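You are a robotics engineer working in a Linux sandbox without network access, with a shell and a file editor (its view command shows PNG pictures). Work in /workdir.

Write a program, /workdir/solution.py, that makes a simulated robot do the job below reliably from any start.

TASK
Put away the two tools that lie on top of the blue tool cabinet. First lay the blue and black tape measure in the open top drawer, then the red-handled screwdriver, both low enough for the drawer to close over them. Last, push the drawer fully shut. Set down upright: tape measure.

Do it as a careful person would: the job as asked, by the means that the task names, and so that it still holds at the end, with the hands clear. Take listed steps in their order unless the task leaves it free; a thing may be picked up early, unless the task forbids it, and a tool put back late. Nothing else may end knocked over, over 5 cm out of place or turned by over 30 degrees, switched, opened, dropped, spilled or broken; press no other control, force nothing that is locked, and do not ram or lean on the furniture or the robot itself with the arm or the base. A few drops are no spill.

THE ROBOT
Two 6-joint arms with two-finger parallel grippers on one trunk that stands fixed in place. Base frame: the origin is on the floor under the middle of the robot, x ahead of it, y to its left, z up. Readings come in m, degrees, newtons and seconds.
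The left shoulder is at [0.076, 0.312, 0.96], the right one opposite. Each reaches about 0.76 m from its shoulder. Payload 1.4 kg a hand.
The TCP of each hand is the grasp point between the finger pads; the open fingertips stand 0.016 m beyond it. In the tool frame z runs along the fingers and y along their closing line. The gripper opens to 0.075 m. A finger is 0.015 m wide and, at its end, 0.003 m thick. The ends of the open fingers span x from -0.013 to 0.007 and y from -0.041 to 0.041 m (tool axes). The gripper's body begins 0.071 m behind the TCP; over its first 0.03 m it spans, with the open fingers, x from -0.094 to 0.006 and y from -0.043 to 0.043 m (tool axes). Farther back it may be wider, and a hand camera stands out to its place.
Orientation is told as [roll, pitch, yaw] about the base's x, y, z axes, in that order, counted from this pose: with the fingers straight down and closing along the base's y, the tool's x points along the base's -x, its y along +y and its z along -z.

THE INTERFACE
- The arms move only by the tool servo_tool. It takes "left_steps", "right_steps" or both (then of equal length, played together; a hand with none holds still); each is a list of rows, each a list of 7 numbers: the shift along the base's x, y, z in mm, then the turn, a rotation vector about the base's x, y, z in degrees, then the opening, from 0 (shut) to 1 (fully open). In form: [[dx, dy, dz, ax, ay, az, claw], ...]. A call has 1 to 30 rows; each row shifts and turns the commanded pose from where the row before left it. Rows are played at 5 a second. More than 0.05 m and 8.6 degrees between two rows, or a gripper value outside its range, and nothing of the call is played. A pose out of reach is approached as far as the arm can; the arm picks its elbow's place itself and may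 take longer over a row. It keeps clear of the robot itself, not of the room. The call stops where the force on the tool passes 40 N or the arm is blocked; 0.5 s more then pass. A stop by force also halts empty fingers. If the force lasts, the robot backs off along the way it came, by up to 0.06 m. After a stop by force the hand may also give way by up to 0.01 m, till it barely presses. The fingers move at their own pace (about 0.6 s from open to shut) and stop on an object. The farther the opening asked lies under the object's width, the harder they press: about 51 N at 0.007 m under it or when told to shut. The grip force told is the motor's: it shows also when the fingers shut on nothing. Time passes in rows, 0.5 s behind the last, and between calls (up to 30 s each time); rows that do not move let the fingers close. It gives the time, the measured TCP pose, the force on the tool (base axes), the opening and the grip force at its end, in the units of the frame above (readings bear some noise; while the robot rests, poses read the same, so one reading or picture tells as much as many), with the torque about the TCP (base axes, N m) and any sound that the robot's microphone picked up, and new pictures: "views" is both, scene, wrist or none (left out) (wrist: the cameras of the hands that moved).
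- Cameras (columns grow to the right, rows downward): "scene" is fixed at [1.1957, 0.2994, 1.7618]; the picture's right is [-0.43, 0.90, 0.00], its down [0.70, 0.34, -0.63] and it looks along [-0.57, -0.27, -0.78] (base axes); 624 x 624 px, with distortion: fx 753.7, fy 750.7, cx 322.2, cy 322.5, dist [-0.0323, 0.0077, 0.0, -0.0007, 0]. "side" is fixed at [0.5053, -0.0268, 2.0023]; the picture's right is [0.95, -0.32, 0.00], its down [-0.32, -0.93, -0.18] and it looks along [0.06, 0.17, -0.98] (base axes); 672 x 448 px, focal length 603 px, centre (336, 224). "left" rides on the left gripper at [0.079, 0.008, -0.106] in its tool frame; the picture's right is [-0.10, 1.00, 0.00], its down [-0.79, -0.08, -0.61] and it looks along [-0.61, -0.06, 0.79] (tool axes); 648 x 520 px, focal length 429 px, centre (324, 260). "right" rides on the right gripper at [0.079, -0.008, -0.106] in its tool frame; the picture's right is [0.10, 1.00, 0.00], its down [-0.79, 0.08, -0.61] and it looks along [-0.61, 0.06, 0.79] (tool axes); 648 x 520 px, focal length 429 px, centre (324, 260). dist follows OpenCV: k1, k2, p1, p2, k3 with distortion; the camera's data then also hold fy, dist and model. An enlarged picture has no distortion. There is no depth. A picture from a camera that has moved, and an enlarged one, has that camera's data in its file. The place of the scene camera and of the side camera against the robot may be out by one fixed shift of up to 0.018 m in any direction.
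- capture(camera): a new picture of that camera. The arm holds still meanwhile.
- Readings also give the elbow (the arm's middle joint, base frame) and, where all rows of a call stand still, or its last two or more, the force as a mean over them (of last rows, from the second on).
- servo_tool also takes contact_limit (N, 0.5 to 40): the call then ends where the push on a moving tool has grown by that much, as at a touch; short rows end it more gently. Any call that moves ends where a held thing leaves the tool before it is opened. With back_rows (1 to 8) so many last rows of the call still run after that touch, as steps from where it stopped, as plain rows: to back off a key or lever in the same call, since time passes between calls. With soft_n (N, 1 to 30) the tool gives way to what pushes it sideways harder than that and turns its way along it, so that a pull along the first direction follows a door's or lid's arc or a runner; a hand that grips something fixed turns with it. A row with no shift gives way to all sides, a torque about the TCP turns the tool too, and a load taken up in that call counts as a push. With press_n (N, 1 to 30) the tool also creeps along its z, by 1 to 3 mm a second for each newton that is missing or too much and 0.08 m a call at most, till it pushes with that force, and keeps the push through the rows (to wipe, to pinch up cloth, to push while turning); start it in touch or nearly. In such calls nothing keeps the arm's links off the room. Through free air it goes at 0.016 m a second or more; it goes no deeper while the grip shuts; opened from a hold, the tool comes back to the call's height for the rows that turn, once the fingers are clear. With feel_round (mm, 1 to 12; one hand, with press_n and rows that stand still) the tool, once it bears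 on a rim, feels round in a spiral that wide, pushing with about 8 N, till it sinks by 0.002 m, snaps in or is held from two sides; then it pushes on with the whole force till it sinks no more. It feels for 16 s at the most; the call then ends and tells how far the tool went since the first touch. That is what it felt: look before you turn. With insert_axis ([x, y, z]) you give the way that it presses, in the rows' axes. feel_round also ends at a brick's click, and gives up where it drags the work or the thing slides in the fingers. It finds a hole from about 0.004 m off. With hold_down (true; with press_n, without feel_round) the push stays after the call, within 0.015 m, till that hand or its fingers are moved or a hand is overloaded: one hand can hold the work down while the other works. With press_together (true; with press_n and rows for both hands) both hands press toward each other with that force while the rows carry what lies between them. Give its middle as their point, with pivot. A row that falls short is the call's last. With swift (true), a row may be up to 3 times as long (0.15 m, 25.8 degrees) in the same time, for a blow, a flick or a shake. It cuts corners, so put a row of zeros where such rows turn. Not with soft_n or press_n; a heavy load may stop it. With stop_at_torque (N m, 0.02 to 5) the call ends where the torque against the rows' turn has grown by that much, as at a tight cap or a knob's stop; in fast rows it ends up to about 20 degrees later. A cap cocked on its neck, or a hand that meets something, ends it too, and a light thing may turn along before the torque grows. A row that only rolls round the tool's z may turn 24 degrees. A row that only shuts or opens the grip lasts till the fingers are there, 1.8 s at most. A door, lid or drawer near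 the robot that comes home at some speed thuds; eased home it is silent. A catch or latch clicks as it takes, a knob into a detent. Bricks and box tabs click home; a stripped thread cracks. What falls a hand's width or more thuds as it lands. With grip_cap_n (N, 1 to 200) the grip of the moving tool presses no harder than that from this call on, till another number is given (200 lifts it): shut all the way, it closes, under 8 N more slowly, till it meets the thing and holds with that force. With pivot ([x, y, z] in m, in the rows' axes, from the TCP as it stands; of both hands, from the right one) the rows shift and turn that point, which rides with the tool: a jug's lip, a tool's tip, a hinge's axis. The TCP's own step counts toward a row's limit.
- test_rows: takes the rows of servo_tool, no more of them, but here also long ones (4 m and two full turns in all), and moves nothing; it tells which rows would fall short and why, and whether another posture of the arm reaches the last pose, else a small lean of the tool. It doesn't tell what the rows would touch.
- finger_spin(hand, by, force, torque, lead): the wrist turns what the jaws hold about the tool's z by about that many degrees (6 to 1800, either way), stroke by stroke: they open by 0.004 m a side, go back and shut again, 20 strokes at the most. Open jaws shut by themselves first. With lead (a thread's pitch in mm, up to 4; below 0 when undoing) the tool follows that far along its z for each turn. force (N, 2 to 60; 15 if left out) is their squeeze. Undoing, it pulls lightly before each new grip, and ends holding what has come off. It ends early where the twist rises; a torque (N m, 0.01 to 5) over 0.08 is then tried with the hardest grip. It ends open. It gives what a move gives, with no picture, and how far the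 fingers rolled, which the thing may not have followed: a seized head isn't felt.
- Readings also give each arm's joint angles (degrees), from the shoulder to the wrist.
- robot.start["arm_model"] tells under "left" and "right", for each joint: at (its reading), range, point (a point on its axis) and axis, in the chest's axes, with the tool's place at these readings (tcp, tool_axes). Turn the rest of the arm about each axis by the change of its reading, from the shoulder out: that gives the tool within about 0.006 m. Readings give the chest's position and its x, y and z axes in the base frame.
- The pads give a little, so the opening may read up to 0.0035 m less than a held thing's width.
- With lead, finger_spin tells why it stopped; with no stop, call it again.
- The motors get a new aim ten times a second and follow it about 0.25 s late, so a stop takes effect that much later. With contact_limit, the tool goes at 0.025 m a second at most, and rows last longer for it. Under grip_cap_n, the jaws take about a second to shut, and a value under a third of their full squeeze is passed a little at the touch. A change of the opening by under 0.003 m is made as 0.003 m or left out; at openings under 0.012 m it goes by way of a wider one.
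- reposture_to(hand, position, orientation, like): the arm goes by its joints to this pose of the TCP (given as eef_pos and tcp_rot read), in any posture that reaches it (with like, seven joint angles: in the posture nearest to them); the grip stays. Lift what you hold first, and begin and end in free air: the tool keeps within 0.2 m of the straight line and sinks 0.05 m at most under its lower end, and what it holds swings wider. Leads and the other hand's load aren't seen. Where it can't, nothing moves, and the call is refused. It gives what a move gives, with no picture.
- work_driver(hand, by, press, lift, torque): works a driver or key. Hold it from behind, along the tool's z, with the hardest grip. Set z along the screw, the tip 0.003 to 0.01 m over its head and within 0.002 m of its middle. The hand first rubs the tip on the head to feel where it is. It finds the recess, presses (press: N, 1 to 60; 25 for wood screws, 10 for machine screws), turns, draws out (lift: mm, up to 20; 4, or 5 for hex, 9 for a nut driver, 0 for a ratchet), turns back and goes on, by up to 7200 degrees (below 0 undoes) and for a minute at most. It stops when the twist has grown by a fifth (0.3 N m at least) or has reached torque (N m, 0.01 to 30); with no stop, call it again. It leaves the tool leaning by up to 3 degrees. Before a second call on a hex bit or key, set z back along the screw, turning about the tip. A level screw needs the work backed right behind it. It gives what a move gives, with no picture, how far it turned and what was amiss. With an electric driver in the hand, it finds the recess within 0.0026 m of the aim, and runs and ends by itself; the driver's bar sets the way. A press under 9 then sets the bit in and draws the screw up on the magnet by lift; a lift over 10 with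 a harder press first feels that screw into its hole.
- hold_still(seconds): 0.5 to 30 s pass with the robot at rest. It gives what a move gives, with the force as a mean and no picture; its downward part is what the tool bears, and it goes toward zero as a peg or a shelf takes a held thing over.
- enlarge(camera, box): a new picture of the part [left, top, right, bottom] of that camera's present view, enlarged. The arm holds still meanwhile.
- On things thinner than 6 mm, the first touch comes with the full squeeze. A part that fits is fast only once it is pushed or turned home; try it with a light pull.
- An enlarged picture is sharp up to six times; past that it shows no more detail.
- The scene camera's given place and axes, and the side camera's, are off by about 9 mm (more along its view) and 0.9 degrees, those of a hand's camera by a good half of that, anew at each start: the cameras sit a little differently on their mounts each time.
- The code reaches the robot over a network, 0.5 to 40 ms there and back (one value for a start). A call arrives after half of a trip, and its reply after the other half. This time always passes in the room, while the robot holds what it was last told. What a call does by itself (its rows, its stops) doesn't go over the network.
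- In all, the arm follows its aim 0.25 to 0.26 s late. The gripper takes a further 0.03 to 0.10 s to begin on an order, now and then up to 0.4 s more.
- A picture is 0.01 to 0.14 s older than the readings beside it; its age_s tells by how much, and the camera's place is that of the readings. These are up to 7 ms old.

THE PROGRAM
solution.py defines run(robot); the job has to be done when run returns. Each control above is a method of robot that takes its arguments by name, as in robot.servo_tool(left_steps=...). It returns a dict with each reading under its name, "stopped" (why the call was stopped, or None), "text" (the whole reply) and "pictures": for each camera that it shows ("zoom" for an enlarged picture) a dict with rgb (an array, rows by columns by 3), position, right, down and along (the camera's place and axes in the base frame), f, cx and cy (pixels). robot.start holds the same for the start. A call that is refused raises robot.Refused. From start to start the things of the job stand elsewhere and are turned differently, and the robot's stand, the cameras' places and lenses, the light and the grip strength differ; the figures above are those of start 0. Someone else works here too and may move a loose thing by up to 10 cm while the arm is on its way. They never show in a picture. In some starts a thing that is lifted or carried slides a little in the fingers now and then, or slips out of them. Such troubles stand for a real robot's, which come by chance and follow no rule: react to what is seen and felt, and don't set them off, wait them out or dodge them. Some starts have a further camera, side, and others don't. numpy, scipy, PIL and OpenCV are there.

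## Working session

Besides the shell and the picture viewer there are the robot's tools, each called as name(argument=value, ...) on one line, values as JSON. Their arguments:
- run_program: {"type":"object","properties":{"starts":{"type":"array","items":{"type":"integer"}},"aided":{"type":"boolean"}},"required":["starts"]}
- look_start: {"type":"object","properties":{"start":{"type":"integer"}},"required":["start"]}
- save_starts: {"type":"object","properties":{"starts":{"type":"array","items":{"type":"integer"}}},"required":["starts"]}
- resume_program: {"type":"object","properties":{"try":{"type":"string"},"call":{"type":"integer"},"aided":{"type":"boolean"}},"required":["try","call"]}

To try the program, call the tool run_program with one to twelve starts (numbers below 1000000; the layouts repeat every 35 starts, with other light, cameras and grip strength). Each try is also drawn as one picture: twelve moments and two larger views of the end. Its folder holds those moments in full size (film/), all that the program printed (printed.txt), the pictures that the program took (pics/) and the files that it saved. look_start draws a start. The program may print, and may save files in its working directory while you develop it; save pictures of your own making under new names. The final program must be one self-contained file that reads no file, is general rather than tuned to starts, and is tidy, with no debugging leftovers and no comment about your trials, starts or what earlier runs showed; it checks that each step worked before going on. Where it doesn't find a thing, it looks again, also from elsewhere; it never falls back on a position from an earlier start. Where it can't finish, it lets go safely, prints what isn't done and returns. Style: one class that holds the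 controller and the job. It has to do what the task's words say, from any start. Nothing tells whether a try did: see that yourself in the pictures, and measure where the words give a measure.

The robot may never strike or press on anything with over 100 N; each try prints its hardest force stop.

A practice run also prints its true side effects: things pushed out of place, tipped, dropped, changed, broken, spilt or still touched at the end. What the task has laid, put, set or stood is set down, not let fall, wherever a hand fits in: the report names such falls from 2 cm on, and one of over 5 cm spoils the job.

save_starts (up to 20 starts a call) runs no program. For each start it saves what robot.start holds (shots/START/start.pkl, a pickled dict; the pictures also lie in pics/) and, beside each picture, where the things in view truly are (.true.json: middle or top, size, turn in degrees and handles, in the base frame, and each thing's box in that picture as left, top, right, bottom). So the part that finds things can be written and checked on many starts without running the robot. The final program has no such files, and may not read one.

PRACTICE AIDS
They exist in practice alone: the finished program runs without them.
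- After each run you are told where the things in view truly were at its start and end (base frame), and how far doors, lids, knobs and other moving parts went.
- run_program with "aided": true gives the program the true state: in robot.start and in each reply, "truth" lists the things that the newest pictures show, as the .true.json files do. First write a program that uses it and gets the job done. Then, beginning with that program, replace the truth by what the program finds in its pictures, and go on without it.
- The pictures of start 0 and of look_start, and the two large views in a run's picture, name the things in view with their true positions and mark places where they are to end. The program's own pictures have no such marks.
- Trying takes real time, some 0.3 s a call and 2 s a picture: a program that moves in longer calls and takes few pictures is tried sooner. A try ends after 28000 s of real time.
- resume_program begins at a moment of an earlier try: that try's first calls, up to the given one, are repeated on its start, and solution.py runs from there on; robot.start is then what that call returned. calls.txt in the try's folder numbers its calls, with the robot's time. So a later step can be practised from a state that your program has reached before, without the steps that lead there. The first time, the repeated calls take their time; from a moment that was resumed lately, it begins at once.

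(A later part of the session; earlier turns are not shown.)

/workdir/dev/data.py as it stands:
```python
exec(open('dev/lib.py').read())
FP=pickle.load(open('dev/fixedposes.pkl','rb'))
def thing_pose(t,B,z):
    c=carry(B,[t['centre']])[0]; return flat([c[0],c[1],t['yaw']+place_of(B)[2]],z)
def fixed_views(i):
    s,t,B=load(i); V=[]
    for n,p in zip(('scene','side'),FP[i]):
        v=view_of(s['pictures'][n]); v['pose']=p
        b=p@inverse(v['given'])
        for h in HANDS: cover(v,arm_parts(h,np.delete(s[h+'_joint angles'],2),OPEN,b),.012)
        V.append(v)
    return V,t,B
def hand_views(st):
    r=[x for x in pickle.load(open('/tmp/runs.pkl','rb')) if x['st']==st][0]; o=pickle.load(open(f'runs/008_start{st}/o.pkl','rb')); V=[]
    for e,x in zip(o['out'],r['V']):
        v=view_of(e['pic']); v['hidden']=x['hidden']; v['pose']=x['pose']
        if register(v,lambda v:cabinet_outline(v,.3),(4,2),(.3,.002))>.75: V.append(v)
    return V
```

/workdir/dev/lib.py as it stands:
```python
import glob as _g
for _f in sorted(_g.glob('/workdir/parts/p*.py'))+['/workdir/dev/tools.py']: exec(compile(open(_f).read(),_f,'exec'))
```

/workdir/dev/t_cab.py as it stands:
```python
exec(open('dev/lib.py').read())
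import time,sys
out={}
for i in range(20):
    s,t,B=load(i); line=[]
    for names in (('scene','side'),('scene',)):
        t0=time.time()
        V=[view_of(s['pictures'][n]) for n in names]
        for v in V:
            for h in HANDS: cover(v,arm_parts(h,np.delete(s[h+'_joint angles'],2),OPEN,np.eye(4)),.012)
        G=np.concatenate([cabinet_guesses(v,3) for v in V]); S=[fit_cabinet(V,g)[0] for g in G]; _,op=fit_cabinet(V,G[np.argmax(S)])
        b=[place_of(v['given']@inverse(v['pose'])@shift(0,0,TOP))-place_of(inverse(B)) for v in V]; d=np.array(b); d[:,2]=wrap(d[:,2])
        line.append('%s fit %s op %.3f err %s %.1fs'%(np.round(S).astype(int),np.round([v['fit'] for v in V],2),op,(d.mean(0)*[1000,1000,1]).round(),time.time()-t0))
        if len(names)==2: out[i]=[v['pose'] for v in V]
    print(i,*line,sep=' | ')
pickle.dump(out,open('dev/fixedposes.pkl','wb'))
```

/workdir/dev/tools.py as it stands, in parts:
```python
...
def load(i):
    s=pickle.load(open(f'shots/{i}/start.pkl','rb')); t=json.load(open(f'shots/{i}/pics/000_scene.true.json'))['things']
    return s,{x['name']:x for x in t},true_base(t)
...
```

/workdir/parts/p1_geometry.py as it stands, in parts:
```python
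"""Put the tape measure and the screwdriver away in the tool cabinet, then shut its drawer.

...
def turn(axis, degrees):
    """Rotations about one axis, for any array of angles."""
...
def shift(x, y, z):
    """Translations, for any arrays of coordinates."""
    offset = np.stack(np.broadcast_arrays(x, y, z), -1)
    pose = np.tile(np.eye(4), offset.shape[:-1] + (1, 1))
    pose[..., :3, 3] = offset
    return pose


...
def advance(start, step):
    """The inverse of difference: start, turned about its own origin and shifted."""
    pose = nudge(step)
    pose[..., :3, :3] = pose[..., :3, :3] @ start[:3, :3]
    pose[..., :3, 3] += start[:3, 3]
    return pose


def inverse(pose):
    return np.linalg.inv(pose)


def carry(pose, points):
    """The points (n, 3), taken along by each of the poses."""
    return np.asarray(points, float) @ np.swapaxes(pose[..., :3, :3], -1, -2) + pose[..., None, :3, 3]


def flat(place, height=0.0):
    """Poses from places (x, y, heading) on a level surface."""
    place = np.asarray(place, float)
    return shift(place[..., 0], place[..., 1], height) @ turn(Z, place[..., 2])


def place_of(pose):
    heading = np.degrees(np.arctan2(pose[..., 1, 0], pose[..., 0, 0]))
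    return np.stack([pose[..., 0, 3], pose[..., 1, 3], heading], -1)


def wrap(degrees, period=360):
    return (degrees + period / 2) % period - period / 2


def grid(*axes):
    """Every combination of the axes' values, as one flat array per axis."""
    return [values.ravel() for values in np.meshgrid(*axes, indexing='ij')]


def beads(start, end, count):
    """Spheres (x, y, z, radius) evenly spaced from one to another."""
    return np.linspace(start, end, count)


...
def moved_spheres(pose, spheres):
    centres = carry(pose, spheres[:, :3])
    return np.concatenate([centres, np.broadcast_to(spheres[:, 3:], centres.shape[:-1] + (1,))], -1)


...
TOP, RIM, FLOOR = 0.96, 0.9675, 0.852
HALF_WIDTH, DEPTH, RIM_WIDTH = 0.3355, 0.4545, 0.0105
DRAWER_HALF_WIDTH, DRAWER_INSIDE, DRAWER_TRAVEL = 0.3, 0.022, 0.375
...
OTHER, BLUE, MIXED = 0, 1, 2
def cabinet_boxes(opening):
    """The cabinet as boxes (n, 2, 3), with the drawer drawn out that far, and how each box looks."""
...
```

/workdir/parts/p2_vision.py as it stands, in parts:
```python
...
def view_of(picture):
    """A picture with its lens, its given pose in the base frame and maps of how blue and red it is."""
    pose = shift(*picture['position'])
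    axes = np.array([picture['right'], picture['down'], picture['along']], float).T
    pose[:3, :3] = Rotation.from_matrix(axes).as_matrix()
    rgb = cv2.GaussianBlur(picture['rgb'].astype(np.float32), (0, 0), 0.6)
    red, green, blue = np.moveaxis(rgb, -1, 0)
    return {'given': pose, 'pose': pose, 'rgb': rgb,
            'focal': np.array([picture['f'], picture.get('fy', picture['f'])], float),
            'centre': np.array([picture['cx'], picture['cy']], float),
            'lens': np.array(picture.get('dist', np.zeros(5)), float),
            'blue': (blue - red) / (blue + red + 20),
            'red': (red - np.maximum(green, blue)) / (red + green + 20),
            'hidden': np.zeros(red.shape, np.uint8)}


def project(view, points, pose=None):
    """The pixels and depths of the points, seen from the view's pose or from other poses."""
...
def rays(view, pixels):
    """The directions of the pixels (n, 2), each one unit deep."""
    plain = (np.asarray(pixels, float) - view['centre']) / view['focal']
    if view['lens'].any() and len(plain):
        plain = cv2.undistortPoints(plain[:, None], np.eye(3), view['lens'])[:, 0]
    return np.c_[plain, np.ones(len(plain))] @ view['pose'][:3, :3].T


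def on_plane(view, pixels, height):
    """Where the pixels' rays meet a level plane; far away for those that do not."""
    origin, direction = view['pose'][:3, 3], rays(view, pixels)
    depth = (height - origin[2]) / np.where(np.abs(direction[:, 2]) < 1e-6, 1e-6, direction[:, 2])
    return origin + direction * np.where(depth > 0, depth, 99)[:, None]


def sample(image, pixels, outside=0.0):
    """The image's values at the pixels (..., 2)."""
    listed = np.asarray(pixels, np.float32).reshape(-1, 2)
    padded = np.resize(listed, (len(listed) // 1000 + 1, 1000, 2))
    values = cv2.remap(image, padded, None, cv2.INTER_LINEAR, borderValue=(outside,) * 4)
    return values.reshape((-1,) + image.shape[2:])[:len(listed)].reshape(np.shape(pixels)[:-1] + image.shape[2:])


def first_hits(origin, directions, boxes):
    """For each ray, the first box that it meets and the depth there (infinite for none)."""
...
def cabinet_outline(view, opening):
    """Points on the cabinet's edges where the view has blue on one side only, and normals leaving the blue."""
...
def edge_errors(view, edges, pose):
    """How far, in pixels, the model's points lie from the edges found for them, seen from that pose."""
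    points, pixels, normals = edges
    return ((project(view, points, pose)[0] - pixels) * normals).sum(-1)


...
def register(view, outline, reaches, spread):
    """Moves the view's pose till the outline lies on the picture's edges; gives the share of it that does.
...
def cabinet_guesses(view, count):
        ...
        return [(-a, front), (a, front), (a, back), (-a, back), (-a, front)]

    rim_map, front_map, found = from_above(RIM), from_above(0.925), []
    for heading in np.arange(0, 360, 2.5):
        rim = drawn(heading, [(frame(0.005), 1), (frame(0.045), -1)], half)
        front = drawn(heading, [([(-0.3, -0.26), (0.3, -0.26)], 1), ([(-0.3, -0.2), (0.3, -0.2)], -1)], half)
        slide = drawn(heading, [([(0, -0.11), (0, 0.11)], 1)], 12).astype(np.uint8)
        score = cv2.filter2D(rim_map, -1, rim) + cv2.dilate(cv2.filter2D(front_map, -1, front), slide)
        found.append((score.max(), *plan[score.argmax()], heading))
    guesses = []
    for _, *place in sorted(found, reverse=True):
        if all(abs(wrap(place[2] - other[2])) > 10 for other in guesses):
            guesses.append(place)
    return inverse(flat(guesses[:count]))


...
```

View /workdir/view/a.png

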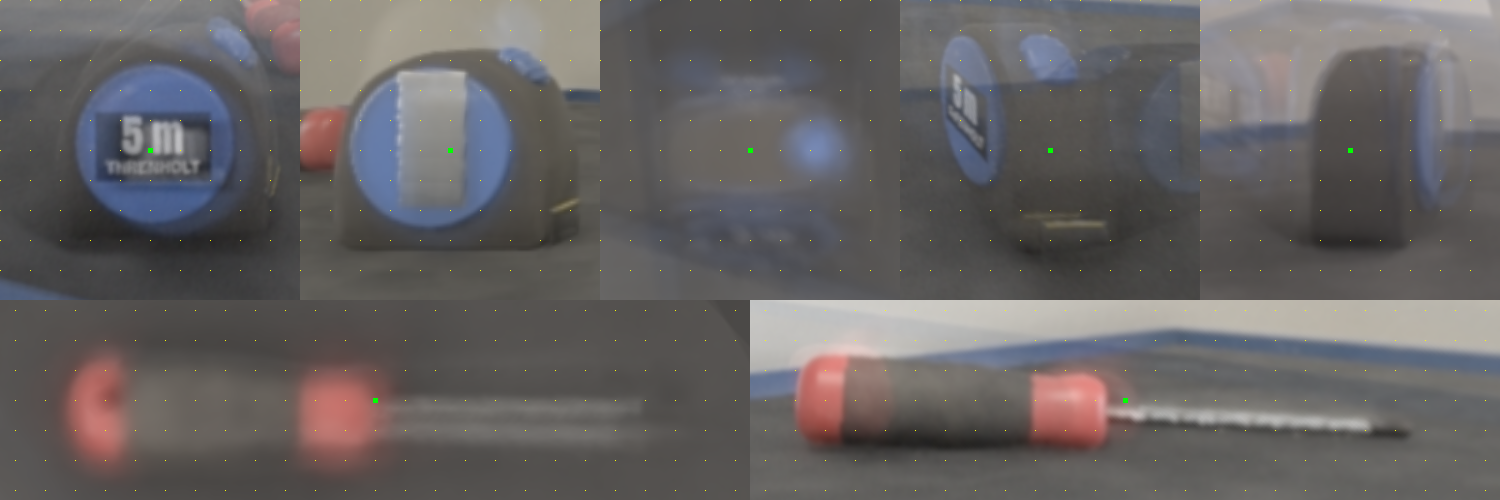

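```bash
cd /workdir; python3 - <<'EOF'
s=open('parts/p2_vision.py').read()
s=s.replace('''    rgb = cv2.GaussianBlur(picture['rgb'].astype(np.float32), (0, 0), 0.6)
    red, green, blue = np.moveaxis(rgb, -1, 0)
''','''    rgb = cv2.GaussianBlur(picture['rgb'].astype(np.float32), (0, 0), 0.6)
    some = rgb[::4, ::4].reshape(-1, 3) + 1
    greys = some[(np.ptp(some, axis=1) < 0.25 * some.max(1)) & (some.max(1) < 245)]
    if len(greys):
        rgb /= np.median(greys / greys.mean(1, keepdims=True), axis=0)
    red, green, blue = np.moveaxis(rgb, -1, 0)
''')
s=s.replace('''        found.append((score.max(), *plan[score.argmax()], heading))''','''        before = (plan @ turn(Z, heading)[:2, 1] > -DEPTH / 2).reshape(shape)
        found.append(((score * before).max(), *plan[(score * before).argmax()], heading))''')
open('parts/p2_vision.py','w').write(s)
EOF
cat > parts/p3_things.py <<'EOF'

# ---------------------------------------------------------------- the things

# A thing's frame lies at its middle, with x along its length and z up as it normally rests.
# Its marks are patches of its surface: point, normal, colour, whether it has that colour, area.
IS_BLUE, IS_RED, IS_BRIGHT, IS_GREEN = range(4)


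def marks(points, normals, colour, coloured, area):
    points = np.asarray(points, float).reshape(-1, 3)
    columns = [np.broadcast_to(value, len(points)) for value in (colour, coloured, area)]
    return np.c_[points, np.broadcast_to(normals, points.shape), np.transpose(columns)]


def hoop(axis, centre, radius, count):
    """Points on a circle about the axis, and their outward normals."""
    normals = turn(axis, np.arange(count) * 360 / count)[:, :3, (axis + 1) % 3]
    return np.asarray(centre) + radius * normals, normals


def tape_marks():
    """A dark case with a blue disc on each side, one with a label and one with a clip, and a blue button."""
    x, z = grid(*[np.linspace(-0.0306, 0.0306, 10)] * 2)
    radius, parts = np.hypot(x, z), []
    label, clip = (np.abs(x) < 0.019) & (np.abs(z) < 0.0115), (np.abs(x) < 0.011) & (z > -0.019)
    for y, covered in ((-0.015, label), (0.013, clip)):
        face = np.c_[x - 0.002, np.full(len(x), y), z], (0, np.sign(y), 0)
        parts += [marks(*face, IS_BLUE, (radius < 0.027) & ~covered, 46e-6)[(radius < 0.035) | (z < 0)],
                  marks(*hoop(Y, (-0.002, y, 0), 0.027, 12), IS_BLUE, True, 15e-6)]
    button = np.array([0.022, -0.001, 0.0275])
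    for y in (-0.007, 0.005):
        band = marks(*hoop(Y, (0, y, 0), 0.034, 14), IS_BLUE, False, 150e-6)
        parts.append(band[np.linalg.norm(band[:, :3] - button, axis=1) > 0.012])
    points, normals = hoop(Z, (0, 0, 0), 0.005, 6)
    slope = turn(Y, 40)
    parts.append(marks(carry(slope, points) + button, carry(slope, 0.6 * normals + [0, 0, 0.8]), IS_BLUE, True, 60e-6))
    return np.vstack(parts)


def screwdriver_marks():
    """A handle that is red at both ends and dark between, and a bright shaft."""
    parts = [marks(hoop(X, (x, 0, 0), radius, 6)[0], (sign, 0, 0), IS_RED, True, area)
             for x, radius, sign, area in ((-0.101, 0.008, -1, 100e-6), (0.001, 0.008, 1, 60e-6))]
    for x, radius, red, length in ((-0.096, 0.014, True, 0.009), (-0.088, 0.015, True, 0.009),
                                   (-0.079, 0.015, False, 0.012), (-0.054, 0.015, False, 0.03),
                                   (-0.029, 0.013, False, 0.012), (-0.019, 0.012, True, 0.012),
                                   (-0.005, 0.012, True, 0.012)):
        parts.append(marks(*hoop(X, (x, 0, 0), radius, 10), IS_RED, red, length * radius * 0.63))
    shaft = np.linspace((0.012, 0, -0.001), (0.085, 0, -0.003), 10)
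    return np.vstack(parts + [marks(shaft, (0, 0, 0), IS_BRIGHT, True, 50e-6)])


def strip_marks(length, width, colour):
    """A coloured strip with a margin around it that has not that colour."""
    along = np.r_[np.linspace(0.003 - length / 2, length / 2 - 0.003, 16), -length / 2 - 0.003, length / 2 + 0.003]
    x, y = grid(along, np.array([-1.2, -0.8, 0, 0.8, 1.2]) * width / 2)
    inside = (np.abs(x) < length / 2) & (np.abs(y) < width / 2)
    return marks(np.c_[x, y, 0 * x], (0, 0, 1), colour, inside, length * width / inside.sum())


def block(half, radius):
    """Spheres of one radius that fill a box of these half sizes."""
    axes = [np.linspace(radius - h, h - radius, int(np.ceil((h - radius) / radius / 0.8)) + 1) for h in half]
    centres = np.stack(grid(*axes), -1)
    return np.c_[centres, np.full(len(centres), radius)]


TAPE, SCREWDRIVER, RULER, PENCIL = 'tape measure', 'screwdriver', 'ruler', 'pencil'
HALF = {TAPE: np.array([0.036, 0.016, 0.0335]), SCREWDRIVER: np.array([0.102, 0.017, 0.0155]),
        RULER: np.array([0.156, 0.017, 0.0015]), PENCIL: np.array([0.086, 0.004, 0.004])}
MARKS = {TAPE: tape_marks(), SCREWDRIVER: screwdriver_marks(),
         RULER: strip_marks(0.312, 0.034, IS_BLUE), PENCIL: strip_marks(0.15, 0.007, IS_GREEN)}
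BODY = {TAPE: block(HALF[TAPE], 0.016),
        SCREWDRIVER: np.vstack([beads((-0.086, 0, 0, 0.0165), (-0.011, 0, 0, 0.014), 6),
                                beads((0.008, 0, -0.001, 0.004), (0.098, 0, -0.003, 0.004), 9)]),
        RULER: np.vstack([beads((-0.154, y, 0, 0.002), (0.154, y, 0, 0.002), 24) for y in (-0.015, 0.015)]),
        PENCIL: beads((-0.082, 0, 0, 0.004), (0.082, 0, 0, 0.004), 14)}


def surface_bounds(level, opening):
    """The corners of the mat on top, or of the part of the drawer's floor that lies in the open."""
    if level == TOP:
        return np.array([(RIM_WIDTH - HALF_WIDTH, RIM_WIDTH), (HALF_WIDTH - RIM_WIDTH, DEPTH - RIM_WIDTH)])
    return np.array([(-DRAWER_HALF_WIDTH, DRAWER_INSIDE - opening), (DRAWER_HALF_WIDTH, 0.0)])


def room_within(spheres, bounds):
    """How far the spheres keep inside the bounds, seen from above."""
    inside = np.minimum(spheres[..., :2] - bounds[0], bounds[1] - spheres[..., :2]).min(-1)
    return (inside - spheres[..., 3]).min(-1)


def prepare(view, opening):
    """Adds to a view whose pose is known how far each pixel can see, and maps of the things' colours."""
    boxes, looks = cabinet_boxes(opening)
    size, step = view['hidden'].shape[::-1], 4
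    coarse = size[0] // step, size[1] // step
    pixels = (np.indices(coarse[::-1])[::-1].reshape(2, -1).T + 0.5) * size / coarse - 0.5
    box, depth = first_hits(view['pose'][:3, 3], rays(view, pixels), boxes)
    plain = np.isfinite(depth) & (looks[box] == OTHER)
    depth, plain = (cv2.resize(image.reshape(coarse[::-1]).astype(np.float32), size, interpolation=cv2.INTER_NEAREST)
                    for image in (np.minimum(depth, 9), plain))
    red, green, blue = np.moveaxis(view['rgb'], -1, 0)
    light = view['rgb'].mean(-1)
    around = cv2.medianBlur(np.clip(light, 0, 255).astype(np.uint8), 21)
    colours = [(view['blue'] - 0.05) / 0.12, (view['red'] - 0.08) / 0.14, (light / (around + 10.0) - 1.05) / 0.3,
               ((green - np.maximum(red, blue)) / (green + red + 20) - 0.02) / 0.06]
    view['colours'] = np.clip(np.stack(colours, -1), 0, 1).astype(np.float32)
    view['sight'] = np.where(view['hidden'], 0, cv2.dilate(depth, np.ones((5, 5))))
    view['plain'] = (cv2.erode(plain, np.ones((9, 9))) > 0) & (view['hidden'] == 0)


def evidence(views, name, poses):
    """For each pose of the thing, how well the views bear it out, and how well they could at best."""
    patches = MARKS[name]
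    colour, coloured, area = patches[:, 6].astype(int), patches[:, 7], patches[:, 8]
    points = carry(poses, patches[:, :3])
    normals = patches[:, 3:6] @ np.swapaxes(poses[:, :3, :3], 1, 2)
    score, possible = np.zeros(len(poses)), np.zeros(len(poses))
    for view in views:
        pixels, depth = project(view, points.reshape(-1, 3))
        pixels, depth = pixels.reshape(points.shape[:2] + (2,)), depth.reshape(points.shape[:2])
        toward = view['pose'][:3, 3] - poses[:, :3, 3]
        distance = np.linalg.norm(toward, axis=1)
        facing = (normals @ (toward / distance[:, None])[..., None])[..., 0] + ~patches[:, 3:6].any(1)
        seen = (depth > 0.03) & (depth < sample(view['sight'], pixels) + 0.01)
        weight = 1e6 * area * np.maximum(facing, 0) * seen * np.minimum(view['focal'][0] / distance / 700, 2)[:, None]
        value = sample(view['colours'], pixels)[:, np.arange(len(patches)), colour]
        score += (weight * np.where(coloured, value - 0.4, -0.6 * value)).sum(1)
        possible += (weight * coloured * 0.6).sum(1)
    return score, possible


def climb(rate, starts, spread, rounds, random):
    """Random search for the numbers that rate best, from the best of the starts and in ever smaller steps."""
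    trials = starts
    for shrink in np.geomspace(1, 0.06, rounds):
        best = trials[np.argsort(-rate(trials))[:max(3, int(24 * shrink))]]
        parents = best[random.integers(len(best), size=300)]
        trials = np.vstack([best, parents + random.normal(size=parents.shape) * spread * shrink])
    return trials[rate(trials).argmax()]


def search(views, name, level, rest, opening, random, known=None):
    """The likeliest pose of the thing on that level, lying as rest turns it; also its evidence."""
    lying = shift(0, 0, np.abs(rest[2, :3]) @ HALF[name]) @ rest
    bounds = surface_bounds(level, opening) + np.array([(-0.012, -0.012), (0.012, 0.012 if level == TOP else 0.1)])
    patches = MARKS[name][(MARKS[name][:, 7] > 0) & (MARKS[name][:, 6] != IS_BRIGHT)]
    starts = [np.zeros((0, 3))] if known is None else [place_of(known @ inverse(lying))[None]]
    for view in views:
        pixels = np.argwhere(view['plain'] & (view['colours'][..., int(patches[0, 6])] > 0.6))[:, ::-1]
        pixels = pixels[random.permutation(len(pixels))[:4000]]
        spots = carry(lying, patches[random.integers(len(patches), size=len(pixels)), :3])
        headings = random.uniform(-180, 180, len(pixels))
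        offsets = (turn(Z, headings)[:, :2, :2] @ spots[:, :2, None])[..., 0]
        places = np.c_[on_plane(view, pixels, level + spots[:, 2])[:, :2] - offsets, headings]
        starts.append(places[((places[:, :2] > bounds[0]) & (places[:, :2] < bounds[1])).all(1)][:900])

    def rate(places):
        poses = flat(places, level) @ lying
        fits = room_within(moved_spheres(poses, BODY[name]), bounds) > 0
        return evidence(views, name, poses)[0] - 1e5 * ~fits

    starts = np.vstack(starts)
    if not len(starts):
        return None, 0.0, 0.0
    spread = np.array([0.008, 0.008, 0.5 / HALF[name][0]])
    pose = flat(climb(rate, starts, spread, 9, random), level) @ lying
    return (pose, *np.ravel(evidence(views, name, pose[None])))
EOF
cat > dev/t_things.py <<'EOF'
exec(open('dev/data.py').read())
import time,sys
rng=np.random.default_rng(0)
TN={TAPE:'tape measure',SCREWDRIVER:'cross screwdriver',RULER:'ruler',PENCIL:'pencil'}
for i in range(20):
    V,t,B=fixed_views(i); t0=time.time()
    for v in V: prepare(v,.3)
    line=[]
    for sub in (V,V[:1]):
      for n,lv in ((TAPE,TOP),(SCREWDRIVER,TOP),(RULER,FLOOR),(PENCIL,FLOOR))[:4 if len(sub)==2 else 3]:
        p,sc,ps=search(sub,n,lv,np.eye(4),.3,rng)
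        tp=place_of(thing_pose(t[TN[n]],B,lv)) if TN[n] in t else {RULER:[-.074,-.1197,16],PENCIL:[-.152,-.2347,0]}[n]
        if p is None: line.append('none'.ljust(20)); continue
        d=place_of(p)-tp; d[2]=wrap(d[2],360 if lv==TOP else 180)
        line.append('%3.0f%4.0f%4.0f %4d %.2f'%(d[0]*1000,d[1]*1000,d[2],sc,sc/(ps+1)))
    print('%2d'%i,*line,'%.1fs'%(time.time()-t0),sep='|')
EOF
python3 dev/t_cab.py | cut -c1-200 | awk -F'|' '{print $1,$3}' | sed -n '9p;15p;16p;18p'; python3 dev/t_things.py
```

```text
8   [136 -59  55] fit [0.98] op 0.305 err [-2.  4.  1.] 1.5s
14   [119   2  79] fit [0.96] op 0.295 err [-9. 21. -0.] 1.4s
15   [218  -5  79] fit [0.97] op 0.301 err [16. -2.  0.] 1.5s
17   [174 105 173] fit [0.98] op 0.298 err [12. 16. -0.] 1.4s
 0|  2  -0  -2  163 0.21| -4  -3  -1 1970 0.97|  0   0  -1 3453 0.36|  6   4   0  306 0.34|  3  -0  -2  226 0.46| -3  -4  -0 1227 1.00|213 104  22 -348 -0.11|0.4s
 1|  3  -3  -4  121 0.28|  0  -8  -0 1163 0.96|  0  -1  -0 4907 0.78| 13  -0   1  161 0.27|-82  43-149  111 0.70|  1 -10  -2  647 0.96| -0  -0  -1 2900 0.86|0.4s
 2| -0  -9   2  307 0.37| -3  -4  -1 1461 0.98|  2   0  -1 7793 0.83|  6   3   0  341 0.34| -0  -9   3  270 0.48| -3  -4  -1  778 0.96|  2   0  -1 4686 0.89|0.4s
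 3|  1  -6  -5   63 0.12|  1  -2   0 1386 0.94|  2   1  -1 5940 0.77|  7  -0   0  227 0.30|  1  -4 -10  113 0.35|  2  -2  -1 1038 0.97|  2   1  -1 4822 0.91|0.4s
 4|  3  -9   0  304 0.45| -1  -5  -1 1105 0.96|  2   1  -0 5498 0.74|  6  -1   0  267 0.33|  3  -8  -1  262 0.46| -0  -5  -0  624 0.93|  2   1  -0 3890 0.83|0.4s
 5|  8   0  -3  245 0.45|  2  -5  -1 1545 0.87|  2  -1  -0 9052 0.90|  2   2   1  340 0.34|  3  -2  -3  158 0.72|  3  -7  -1  875 0.96|  3  -1  -0 4664 0.89|0.4s
 6|  3  -4  -1  271 0.39|  1  -4   1 1093 0.90| -1  -1  -0 5968 0.88|  4   0   0  143 0.22|  2  -3   0  240 0.52|  2  -4   2  614 0.90| -2  -1  -0 3407 0.93|0.4s
 7|  5  -4  -3  279 0.44| -1  -6  -1 1424 0.88|  0   0  -1 6622 0.90|  5   3   0  218 0.31| -8  -9  32  118 0.66| -1 -10  -2  808 0.97| -1   0  -1 2965 0.91|0.4s
 8|  1  -1   3  222 0.27| -3  -6   1 1404 0.95|  1  -1  -1 7319 0.87|  8  -3   0  255 0.31|  1  -2   1  239 0.45| -3  -4   1  786 0.96|  1  -1  -1 3910 0.88|0.4s
 9|  3  -8   0  161 0.24| -2  -6   0 1366 0.88|  0   0  -0 6206 0.85|  7   2   0  239 0.34| 32 -20 126   94 0.47| -1  -6   1  821 0.86| -0   1  -0 3543 0.92|0.4s
10|  3  -1  -5  122 0.19| -2  -6   1 1172 0.92|  0  -0  -1 5725 0.88|  8   2   1  182 0.30| -1 -11  27  122 0.66| -2  -5   2  651 0.92| -1  -0  -1 2846 0.95|0.4s
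11|  1  -8  -4  248 0.34| -6  -6  -1 1392 0.94|  2  -1  -0 4986 0.87|  1   1   1  150 0.34|  2  -8  -5  183 0.40| -7  -6  -2  669 0.95|  6   6  -3  942 0.73|0.4s
12|  2  -8   3  180 0.29|  1  -6  -1 1440 0.85|  0  -0  -1 4670 0.65| 13   4   0  207 0.31|  3  -8   3  140 0.40|  2  -7  -3  939 0.93|  0  -0  -1 1966 0.61|0.4s
13| 12 -53 138   33 0.09| -1  -7   0 1479 0.97| -1  -1  -0 6728 0.85| 13   1   1  276 0.37| 12 -53 138  145 0.72|  1  -8   1  925 1.00| -1  -1  -0 3993 0.92|0.4s
14| -1  -3  -3  388 0.49| -2  -4  -0 1312 0.84|  2   1  -1 4257 0.78|  4   4   0  139 0.32| -2  -2   2  334 0.49| -6  -1  -1  688 0.81|  7   2  -1 1135 0.75|0.4s
15|  0  -3   2  200 0.27| -4  -4  -0 1263 0.93|  1  -1  -1 4688 0.78|  4  -1   0  141 0.32| -0  -5  -3  210 0.40| -5  -4  -1  625 0.90|  6   1  -2 1484 0.62|0.4s
16| 15   4 -37  188 0.53| -2  -6   0 1439 0.98|  1   1  -0 4846 0.80|  4   2  -1  -39 -0.05|-27 -30 -34  166 0.82| -2  -5   0  870 0.98|  1   1  -0 3671 0.84|0.4s
17| -2  -7   6  239 0.30| -3  -7  -1 1323 0.88|  2  -0  -1 6970 0.84|  5   0  -0  280 0.34|-18  14 -73  116 0.55| -4  -7   0  612 0.81|  3  -0  -1 3392 0.84|0.4s
18|  4  -6   1  294 0.33|  1  -4  -1 1924 0.98|  1  -0  -0 10423 0.97|  5   2   0   52 0.05|  4  -6   1  205 0.39| -0  -6  -2 1068 0.98|  0  -0  -1 5801 1.00|0.4s
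19|  4  -6   2  257 0.34|  0  -3   2 1349 0.77|  1   1  -1 6213 0.75|  8   6   0  281 0.36|  3  -6   2  231 0.50|  3  -3   3  915 0.97|-18  -4  -1 1747 0.52|0.4s
```

```bash
cd /workdir; cat > /tmp/a.py <<'EOF'
exec(open('dev/data.py').read())
rows=[]
for ids in ((0,1,3,7,9),(10,13,16,17,12)):
  a=[];b=[]
  for i in ids:
    V,t,B=fixed_views(i); T=thing_pose(t['tape measure'],B,TOP+.0335)@np.eye(4); T[1,3]-=.005
    for v in V:
        prepare(v,.3); u=project(v,T[None,:3,3])[0][0]; r=.055*v['focal'][0]/project(v,T[None,:3,3])[1][0]; k=75/r
        M=np.array([[k,0,75-k*u[0]],[0,k,75-k*u[1]]])
        a.append(cv2.warpAffine((255*(v['rgb'][:,:,::-1].clip(0,255)/255)**.7).astype(np.uint8),M,(150,150)))
        c=cv2.cvtColor(cv2.warpAffine((v['blue']*700+60).clip(0,255).astype(np.uint8),M,(150,150)),cv2.COLOR_GRAY2BGR)
        m=MARKS[TAPE]; P=carry(T,m[:,:3]); f=(m[:,3:6]@T[:3,:3].T)@(v['pose'][:3,3]-T[:3,3])>0.05
        for p,x in zip(project(v,P[f])[0],m[f]): cv2.circle(c,tuple((M@[*p,1]).round().astype(int)),0,(0,255,0) if x[7] else (0,0,255),1)
        b.append(c)
  rows+=[np.hstack(a),np.hstack(b)]
r=[]
for i in (0,19,12,15):
    V,t,B=fixed_views(i); v=V[0]; x,y=np.meshgrid(np.linspace(-.2,.2,375),np.linspace(-.05,.05,90)); P=carry(flat([-.074,-.1197,16],FLOOR+.003),np.c_[x.ravel(),y.ravel(),0*x.ravel()]); px=project(v,P)[0].reshape(90,375,2)
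    r.append(np.vstack([(255*(sample(v['rgb'],px)[:,:,::-1].clip(0,255)/255)**.7).astype(np.uint8),cv2.cvtColor((sample(v['blue'],px)*700+60).clip(0,255).astype(np.uint8),cv2.COLOR_GRAY2BGR)]))
    print(i,sample(v['rgb'],px)[45,60:330:60].round(),sample(v['rgb'],px)[10,60:330:120].round())
cv2.imwrite('view/a.png',np.vstack(rows+[np.hstack(r)]))
EOF
python3 /tmp/a.py | tr -d '\n' | sed 's/  */ /g'
```

```text
0 [[147. 156. 187.] [197. 202. 223.] [217. 220. 237.] [177. 183. 206.] [133. 143. 175.]] [[83. 81. 81.] [93. 92. 91.] [85. 83. 82.]]19 [[ 78. 96. 140.] [ 88. 102. 142.] [101. 111. 146.] [117. 128. 154.] [162. 170. 187.]] [[82. 81. 81.] [77. 77. 77.] [85. 85. 84.]]12 [[ 78. 99. 152.] [ 89. 106. 156.] [105. 119. 161.] [129. 140. 173.] [175. 182. 209.]] [[ 97. 97. 99.] [101. 101. 103.] [106. 105. 109.]]15 [[ 43. 44. 44.] [ 56. 74. 122.] [ 58. 76. 125.] [ 59. 78. 131.] [ 54. 76. 132.]] [[49. 49. 50.] [49. 49. 54.] [53. 54. 59.]]
```

View /workdir/view/a.png

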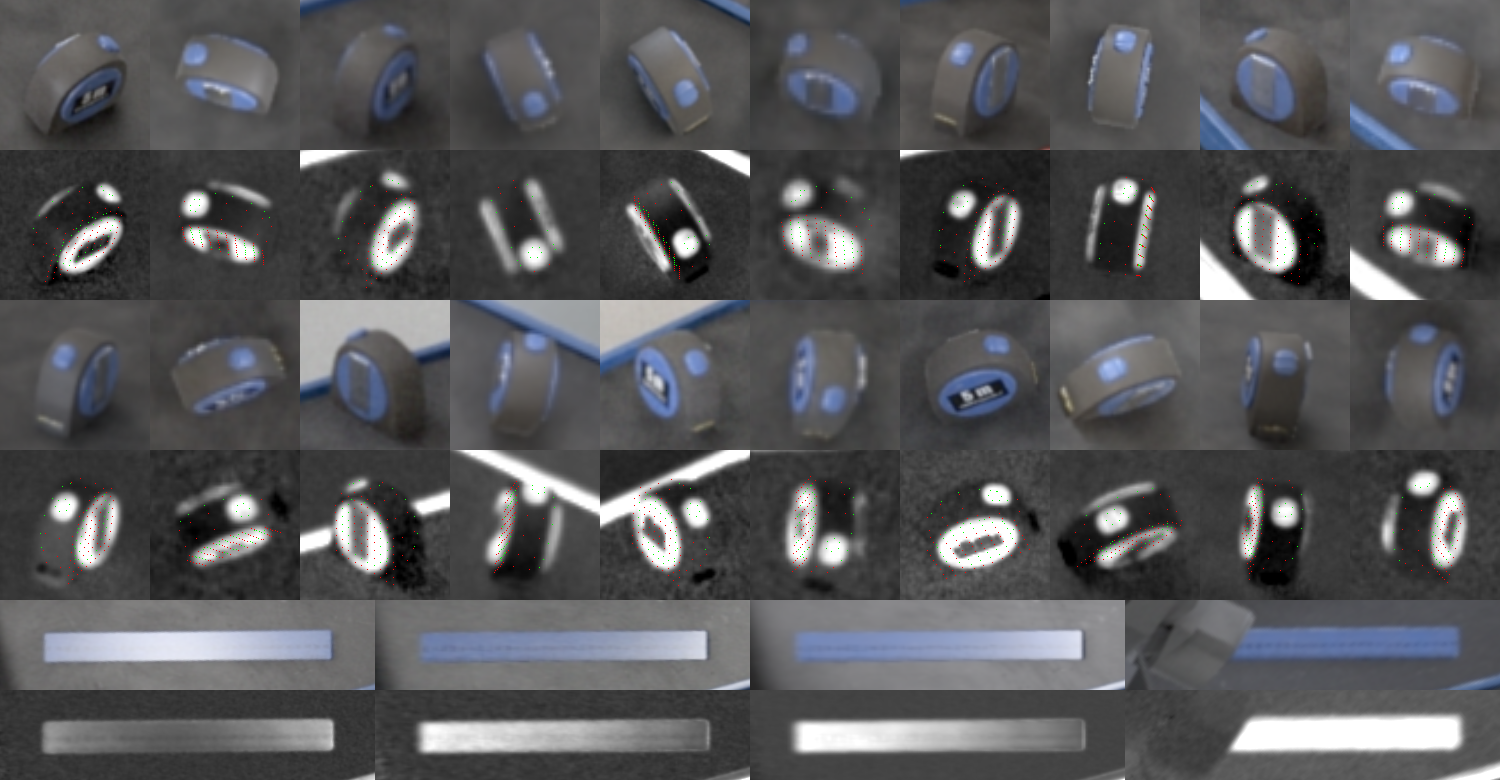

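```bash
cd /workdir; python3 - <<'EOF'
s=open('parts/p3_things.py').read()
a=s.index('def tape_marks'); b=s.index('def screwdriver_marks')
s=s[:a]+'''def tape_marks(cx=-0.002,cz=0.0,ym=-0.016,yp=0.015,rad=0.0265,bx=0.022,bz=0.0275,by=0.0):
    """A dark case with a blue disc on each side, partly covered by a label or a clip, and a blue button."""
    parts, button = [], np.array([bx, by, bz])
    for y in (ym, yp):
        centre, side = (cx, y, cz), (0, np.sign(y), 0)
        parts += [marks(hoop(Y, centre, rad-0.004, 16)[0], side, IS_BLUE, 1, 65e-6),
                  marks(hoop(Y, centre, 0.013, 8)[0], side, IS_BLUE, 0.6, 80e-6),
                  marks(hoop(Y, centre, rad+0.006, 16)[0], side, IS_BLUE, 0, 65e-6),
                  marks(*hoop(Y, centre, rad, 16), IS_BLUE, 0.8, 35e-6)]
    for y in (-0.006, 0.006):
        band = marks(*hoop(Y, (0, y, 0), 0.034, 14), IS_BLUE, 0, 150e-6)
        parts.append(band[np.linalg.norm(band[:, :3] - button, axis=1) > 0.014])
    points, normals = hoop(Z, (0, 0, 0), 0.0055, 6)
    slope = turn(Y, 40)
    parts.append(marks(carry(slope, points) + button, carry(slope, 0.7 * normals + [0, 0, 0.7]), IS_BLUE, 1, 90e-6))
    return np.vstack(parts)


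'''+s[b:]
s=s.replace("np.where(coloured, value - 0.4, -0.6 * value)","(coloured * (value - 0.4 * coloured) - 0.6 * (coloured == 0) * value)").replace("(weight * coloured * 0.6)","(weight * coloured ** 2 * 0.6)")
s=s.replace("colours = [(view['blue'] - 0.05) / 0.12,","colours = [((blue - red) / (np.minimum(blue + red, 140) + 20) - 0.03) / 0.15,")
s=s.replace("(view['red'] - 0.08) / 0.14,","\n               (view['red'] - 0.08) / 0.14,")
open('parts/p3_things.py','w').write(s)
EOF
cat > /tmp/a.py <<'EOF'
exec(open('dev/data.py').read())
rng=np.random.default_rng(0)
TN={TAPE:'tape measure',SCREWDRIVER:'cross screwdriver',RULER:'ruler',PENCIL:'pencil'}
for st in (12,0,2,16,5):
    V=hand_views(st); s,t,B=load(st)
    for v in V: prepare(v,.3)
    line=[]
    for n,lv in ((TAPE,TOP),(SCREWDRIVER,TOP),(RULER,FLOOR)):
      for sub in (V[:len(V)//2],V[len(V)//2:]):
        p,sc,ps=search(sub,n,lv,np.eye(4),.3,rng)
        d=place_of(p)-place_of(thing_pose(t[TN[n]],B,lv)); d[2]=wrap(d[2],360 if lv==TOP else 180)
        line.append('%3.0f%4.0f%4.0f %.2f'%(d[0]*1000,d[1]*1000,d[2],sc/(ps+1)))
    print(st,*line,sep='|')
EOF
python3 /tmp/a.py; python3 dev/t_things.py | cut -d'|' -f1,2,4,6,8
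```

```text
12|  7  -3  -6 0.82|  4  -7  -9 0.78| -1  -3   1 0.60| -1  -3   0 0.54|  7  -1  -1 0.75|  7  -2  -1 0.81
0|  1  -5  -3 0.88| -2  -5  -3 0.82| -7  -6  -3 0.38| -7  -7  -2 0.54|  1  -2  -0 0.85|  1  -2  -0 0.81
2| -3  -6   2 0.45| -0  -8   5 0.50| -0  -8   0 0.90|  1  -5   1 0.75| -1  -1  -1 0.84| -3   1  -0 0.92
16| -1  -6 -16 0.94|532  69  54 -0.65|-10  -7  -1 0.70|-22 -12 -10 0.88| -5  -2  -1 0.86| -6  -3  -0 0.92
5|  2  -2   3 0.87|  2   2   4 0.92|  0  -3   0 0.42|  1  -2   1 0.48| 10  -2  -1 0.75|  9  -1  -1 0.73
 0|  2  -1  -2  709 0.72|  0   0  -1 8080 0.84|  3  -0  -3  490 0.81|  1   0  -1 4167 0.86
 1|  2  -3  -5  459 0.81| -0  -1  -1 4615 0.74|  3  -2  -6  311 0.79|  0  -0  -1 2711 0.80
 2| -2  -5   5  912 0.85|  1  -0  -0 7374 0.78| -3  -5   6  655 0.92|  1   1  -1 4362 0.83
 3|  4  -3  -0  552 0.74|  2   1  -1 5624 0.73|  4  -3  -0  392 0.81|  2   1  -1 4556 0.86
 4|  3  -5  -2  854 0.97|  2   0  -0 5154 0.69|  4  -6  -6  726 1.01|  3   0  -0 3644 0.78
 5|  5  -2   2  611 0.75|  2  -1  -0 8524 0.85|  2  -1   6  311 0.77|  3  -1  -0 4356 0.83
 6|  2  -1  -6  672 0.80| -2  -1  -0 5580 0.82|  2  -1  -9  451 0.81| -2  -1  -0 3199 0.88
 7|  3  -4  -3  669 0.79|  0   0  -1 6354 0.86|  3  -2  -6  448 0.80| -1   0  -1 2827 0.86
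 8|  1  -3   0  810 0.80|  1  -1  -0 6905 0.82|  0  -3   0  554 0.88|  1  -1  -1 3669 0.83
 9| -0  -6   3  783 0.87|  0   0  -0 5661 0.77|  0  -8   5  539 0.93|  0   1  -0 3271 0.85
10|  1  -2  -6  615 0.75|  0  -0  -1 5544 0.85|  2  -1  -7  446 0.83| -1  -0  -1 2772 0.93
11|  2  -7  -7  819 0.84|  0  -1  -0 4739 0.84|  5  -7  -8  588 0.97|  7   5  -3  896 0.69
12|  0  -6  -1  575 0.75| -0   0  -1 5424 0.76| -1  -7   3  333 0.73| -0   0  -0 2901 0.90
13|  1  -8   4  648 0.82| -0  -1  -0 6249 0.79|  0  -8   5  469 0.84| -0  -0  -1 3674 0.85
14|  2  -2  -1  953 0.91|  2   1  -1 4002 0.74|  2  -2  -3  767 0.90|  6   7  -3 1084 0.72
15|  1  -2  -3  771 0.86|  1  -1  -1 4530 0.76| -1  -7  -4  550 0.95|  6   1  -2 1367 0.58
16|  5  -9   6  780 0.85|  1   1  -0 4650 0.77|  6  -9   5  547 0.89|  1   0  -0 3534 0.81
17|  1  -7   2  854 0.86|  1  -0  -1 6059 0.73| -1  -8   0  603 0.97|  3  -0  -1 3175 0.79
18|  5  -7   4  946 0.86|  1  -0  -1 10076 0.94|  2 -15 -64  313 0.50|  0  -0  -0 5704 0.98
19|  5  -6   4  760 0.80|  0   1  -1 7194 0.87|  5  -5   3  488 0.88| -0   1  -1 3155 0.91
```

```bash
cd /workdir; cat > /tmp/a.py <<'EOF'
exec(open('dev/data.py').read())
V=[]
for st in (12,0,2,16,5): V+=hand_views(st)
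for i in range(20):
    for v in fixed_views(i)[0]:
        if register(v,lambda v:cabinet_outline(v,.3),(3,2),(1,.01))>.8: V.append(v)
V=[{k:v[k] for k in('edges','pose','focal','centre','lens')} for v in V]
names=[('xi',0,.325),('xp',0,.3095),('yfi',1,.0105),('ybo',1,.4545),('ybi',1,.444),('ypo',1,-.2938),('ypi',1,-.2788),('zrim',2,.9675),('zlip',2,.929),('zp',2,.927)]
k=.34/.3355
def pts(P,d):
    Q=P.copy(); Q[:,:2]*=k; Q[:,2]=TOP+(P[:,2]-TOP)*k
    for (n,a,val),x in zip(names,d):
        m=np.abs((np.abs(P[:,a]) if a==0 else P[:,a])-val)<2e-5; Q[m,a]+=x*(np.sign(P[m,0]) if a==0 else 1)
    m=(np.abs(P[:,1])<1e-5)&(np.abs(P[:,2]-.9675)<2e-5); Q[m,1]+=d[len(names)]
    return Q
for v in V:
    v['pose']=v['pose'].copy(); v['pose'][:3,3]=(v['pose'][:3,3]-[0,0,TOP])*k+[0,0,TOP]
d=np.zeros(len(names)+2)
def err(v,pose,d): return edge_errors(v,(pts(v['edges'][0],d),*v['edges'][1:]),pose)+d[-1]*1000
for it in range(8):
    H=np.eye(len(d))*1e4; g=0; E=[]; S=[]
    for v in V:
        e=err(v,v['pose'],d); w=1/np.sqrt(1+(e/.5)**2); E.append(e)
        Jp=np.array([(err(v,advance(v['pose'],np.eye(6)[j]*1e-5),d)-e)/1e-5 for j in range(6)]).T*w[:,None]
        Jd=np.array([(err(v,v['pose'],d+np.eye(len(d))[j]*1e-5)-e)/1e-5 for j in range(len(d))]).T*w[:,None]
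        A=np.linalg.inv(Jp.T@Jp+np.eye(6)*10); R=Jd-Jp@A@Jp.T@Jd; H=H+R.T@R; g=g+R.T@(e*w); S.append((A@Jp.T@(e*w),A@Jp.T@Jd))
    dd=-np.linalg.solve(H,g); d+=dd
    for v,(a,b) in zip(V,S): v['pose']=advance(v['pose'],-a-b@dd)
print(np.median(np.abs(np.concatenate(E))))
for (n,a,val),x in zip(names,d): print(n,round((val*k if a<2 else TOP+(val-TOP)*k)+x,4))
print('front rim y',d[-2].round(4),'bias px',(d[-1]*1000).round(2))
EOF
python3 /tmp/a.py
```

```text
0.1740528670829571
xi 0.3309
xp 0.3146
yfi 0.0095
ybo 0.4608
ybi 0.4504
ypo -0.2985
ypi -0.2839
zrim 0.9667
zlip 0.9281
zp 0.9248
front rim y -0.0011 bias px 0.23
```

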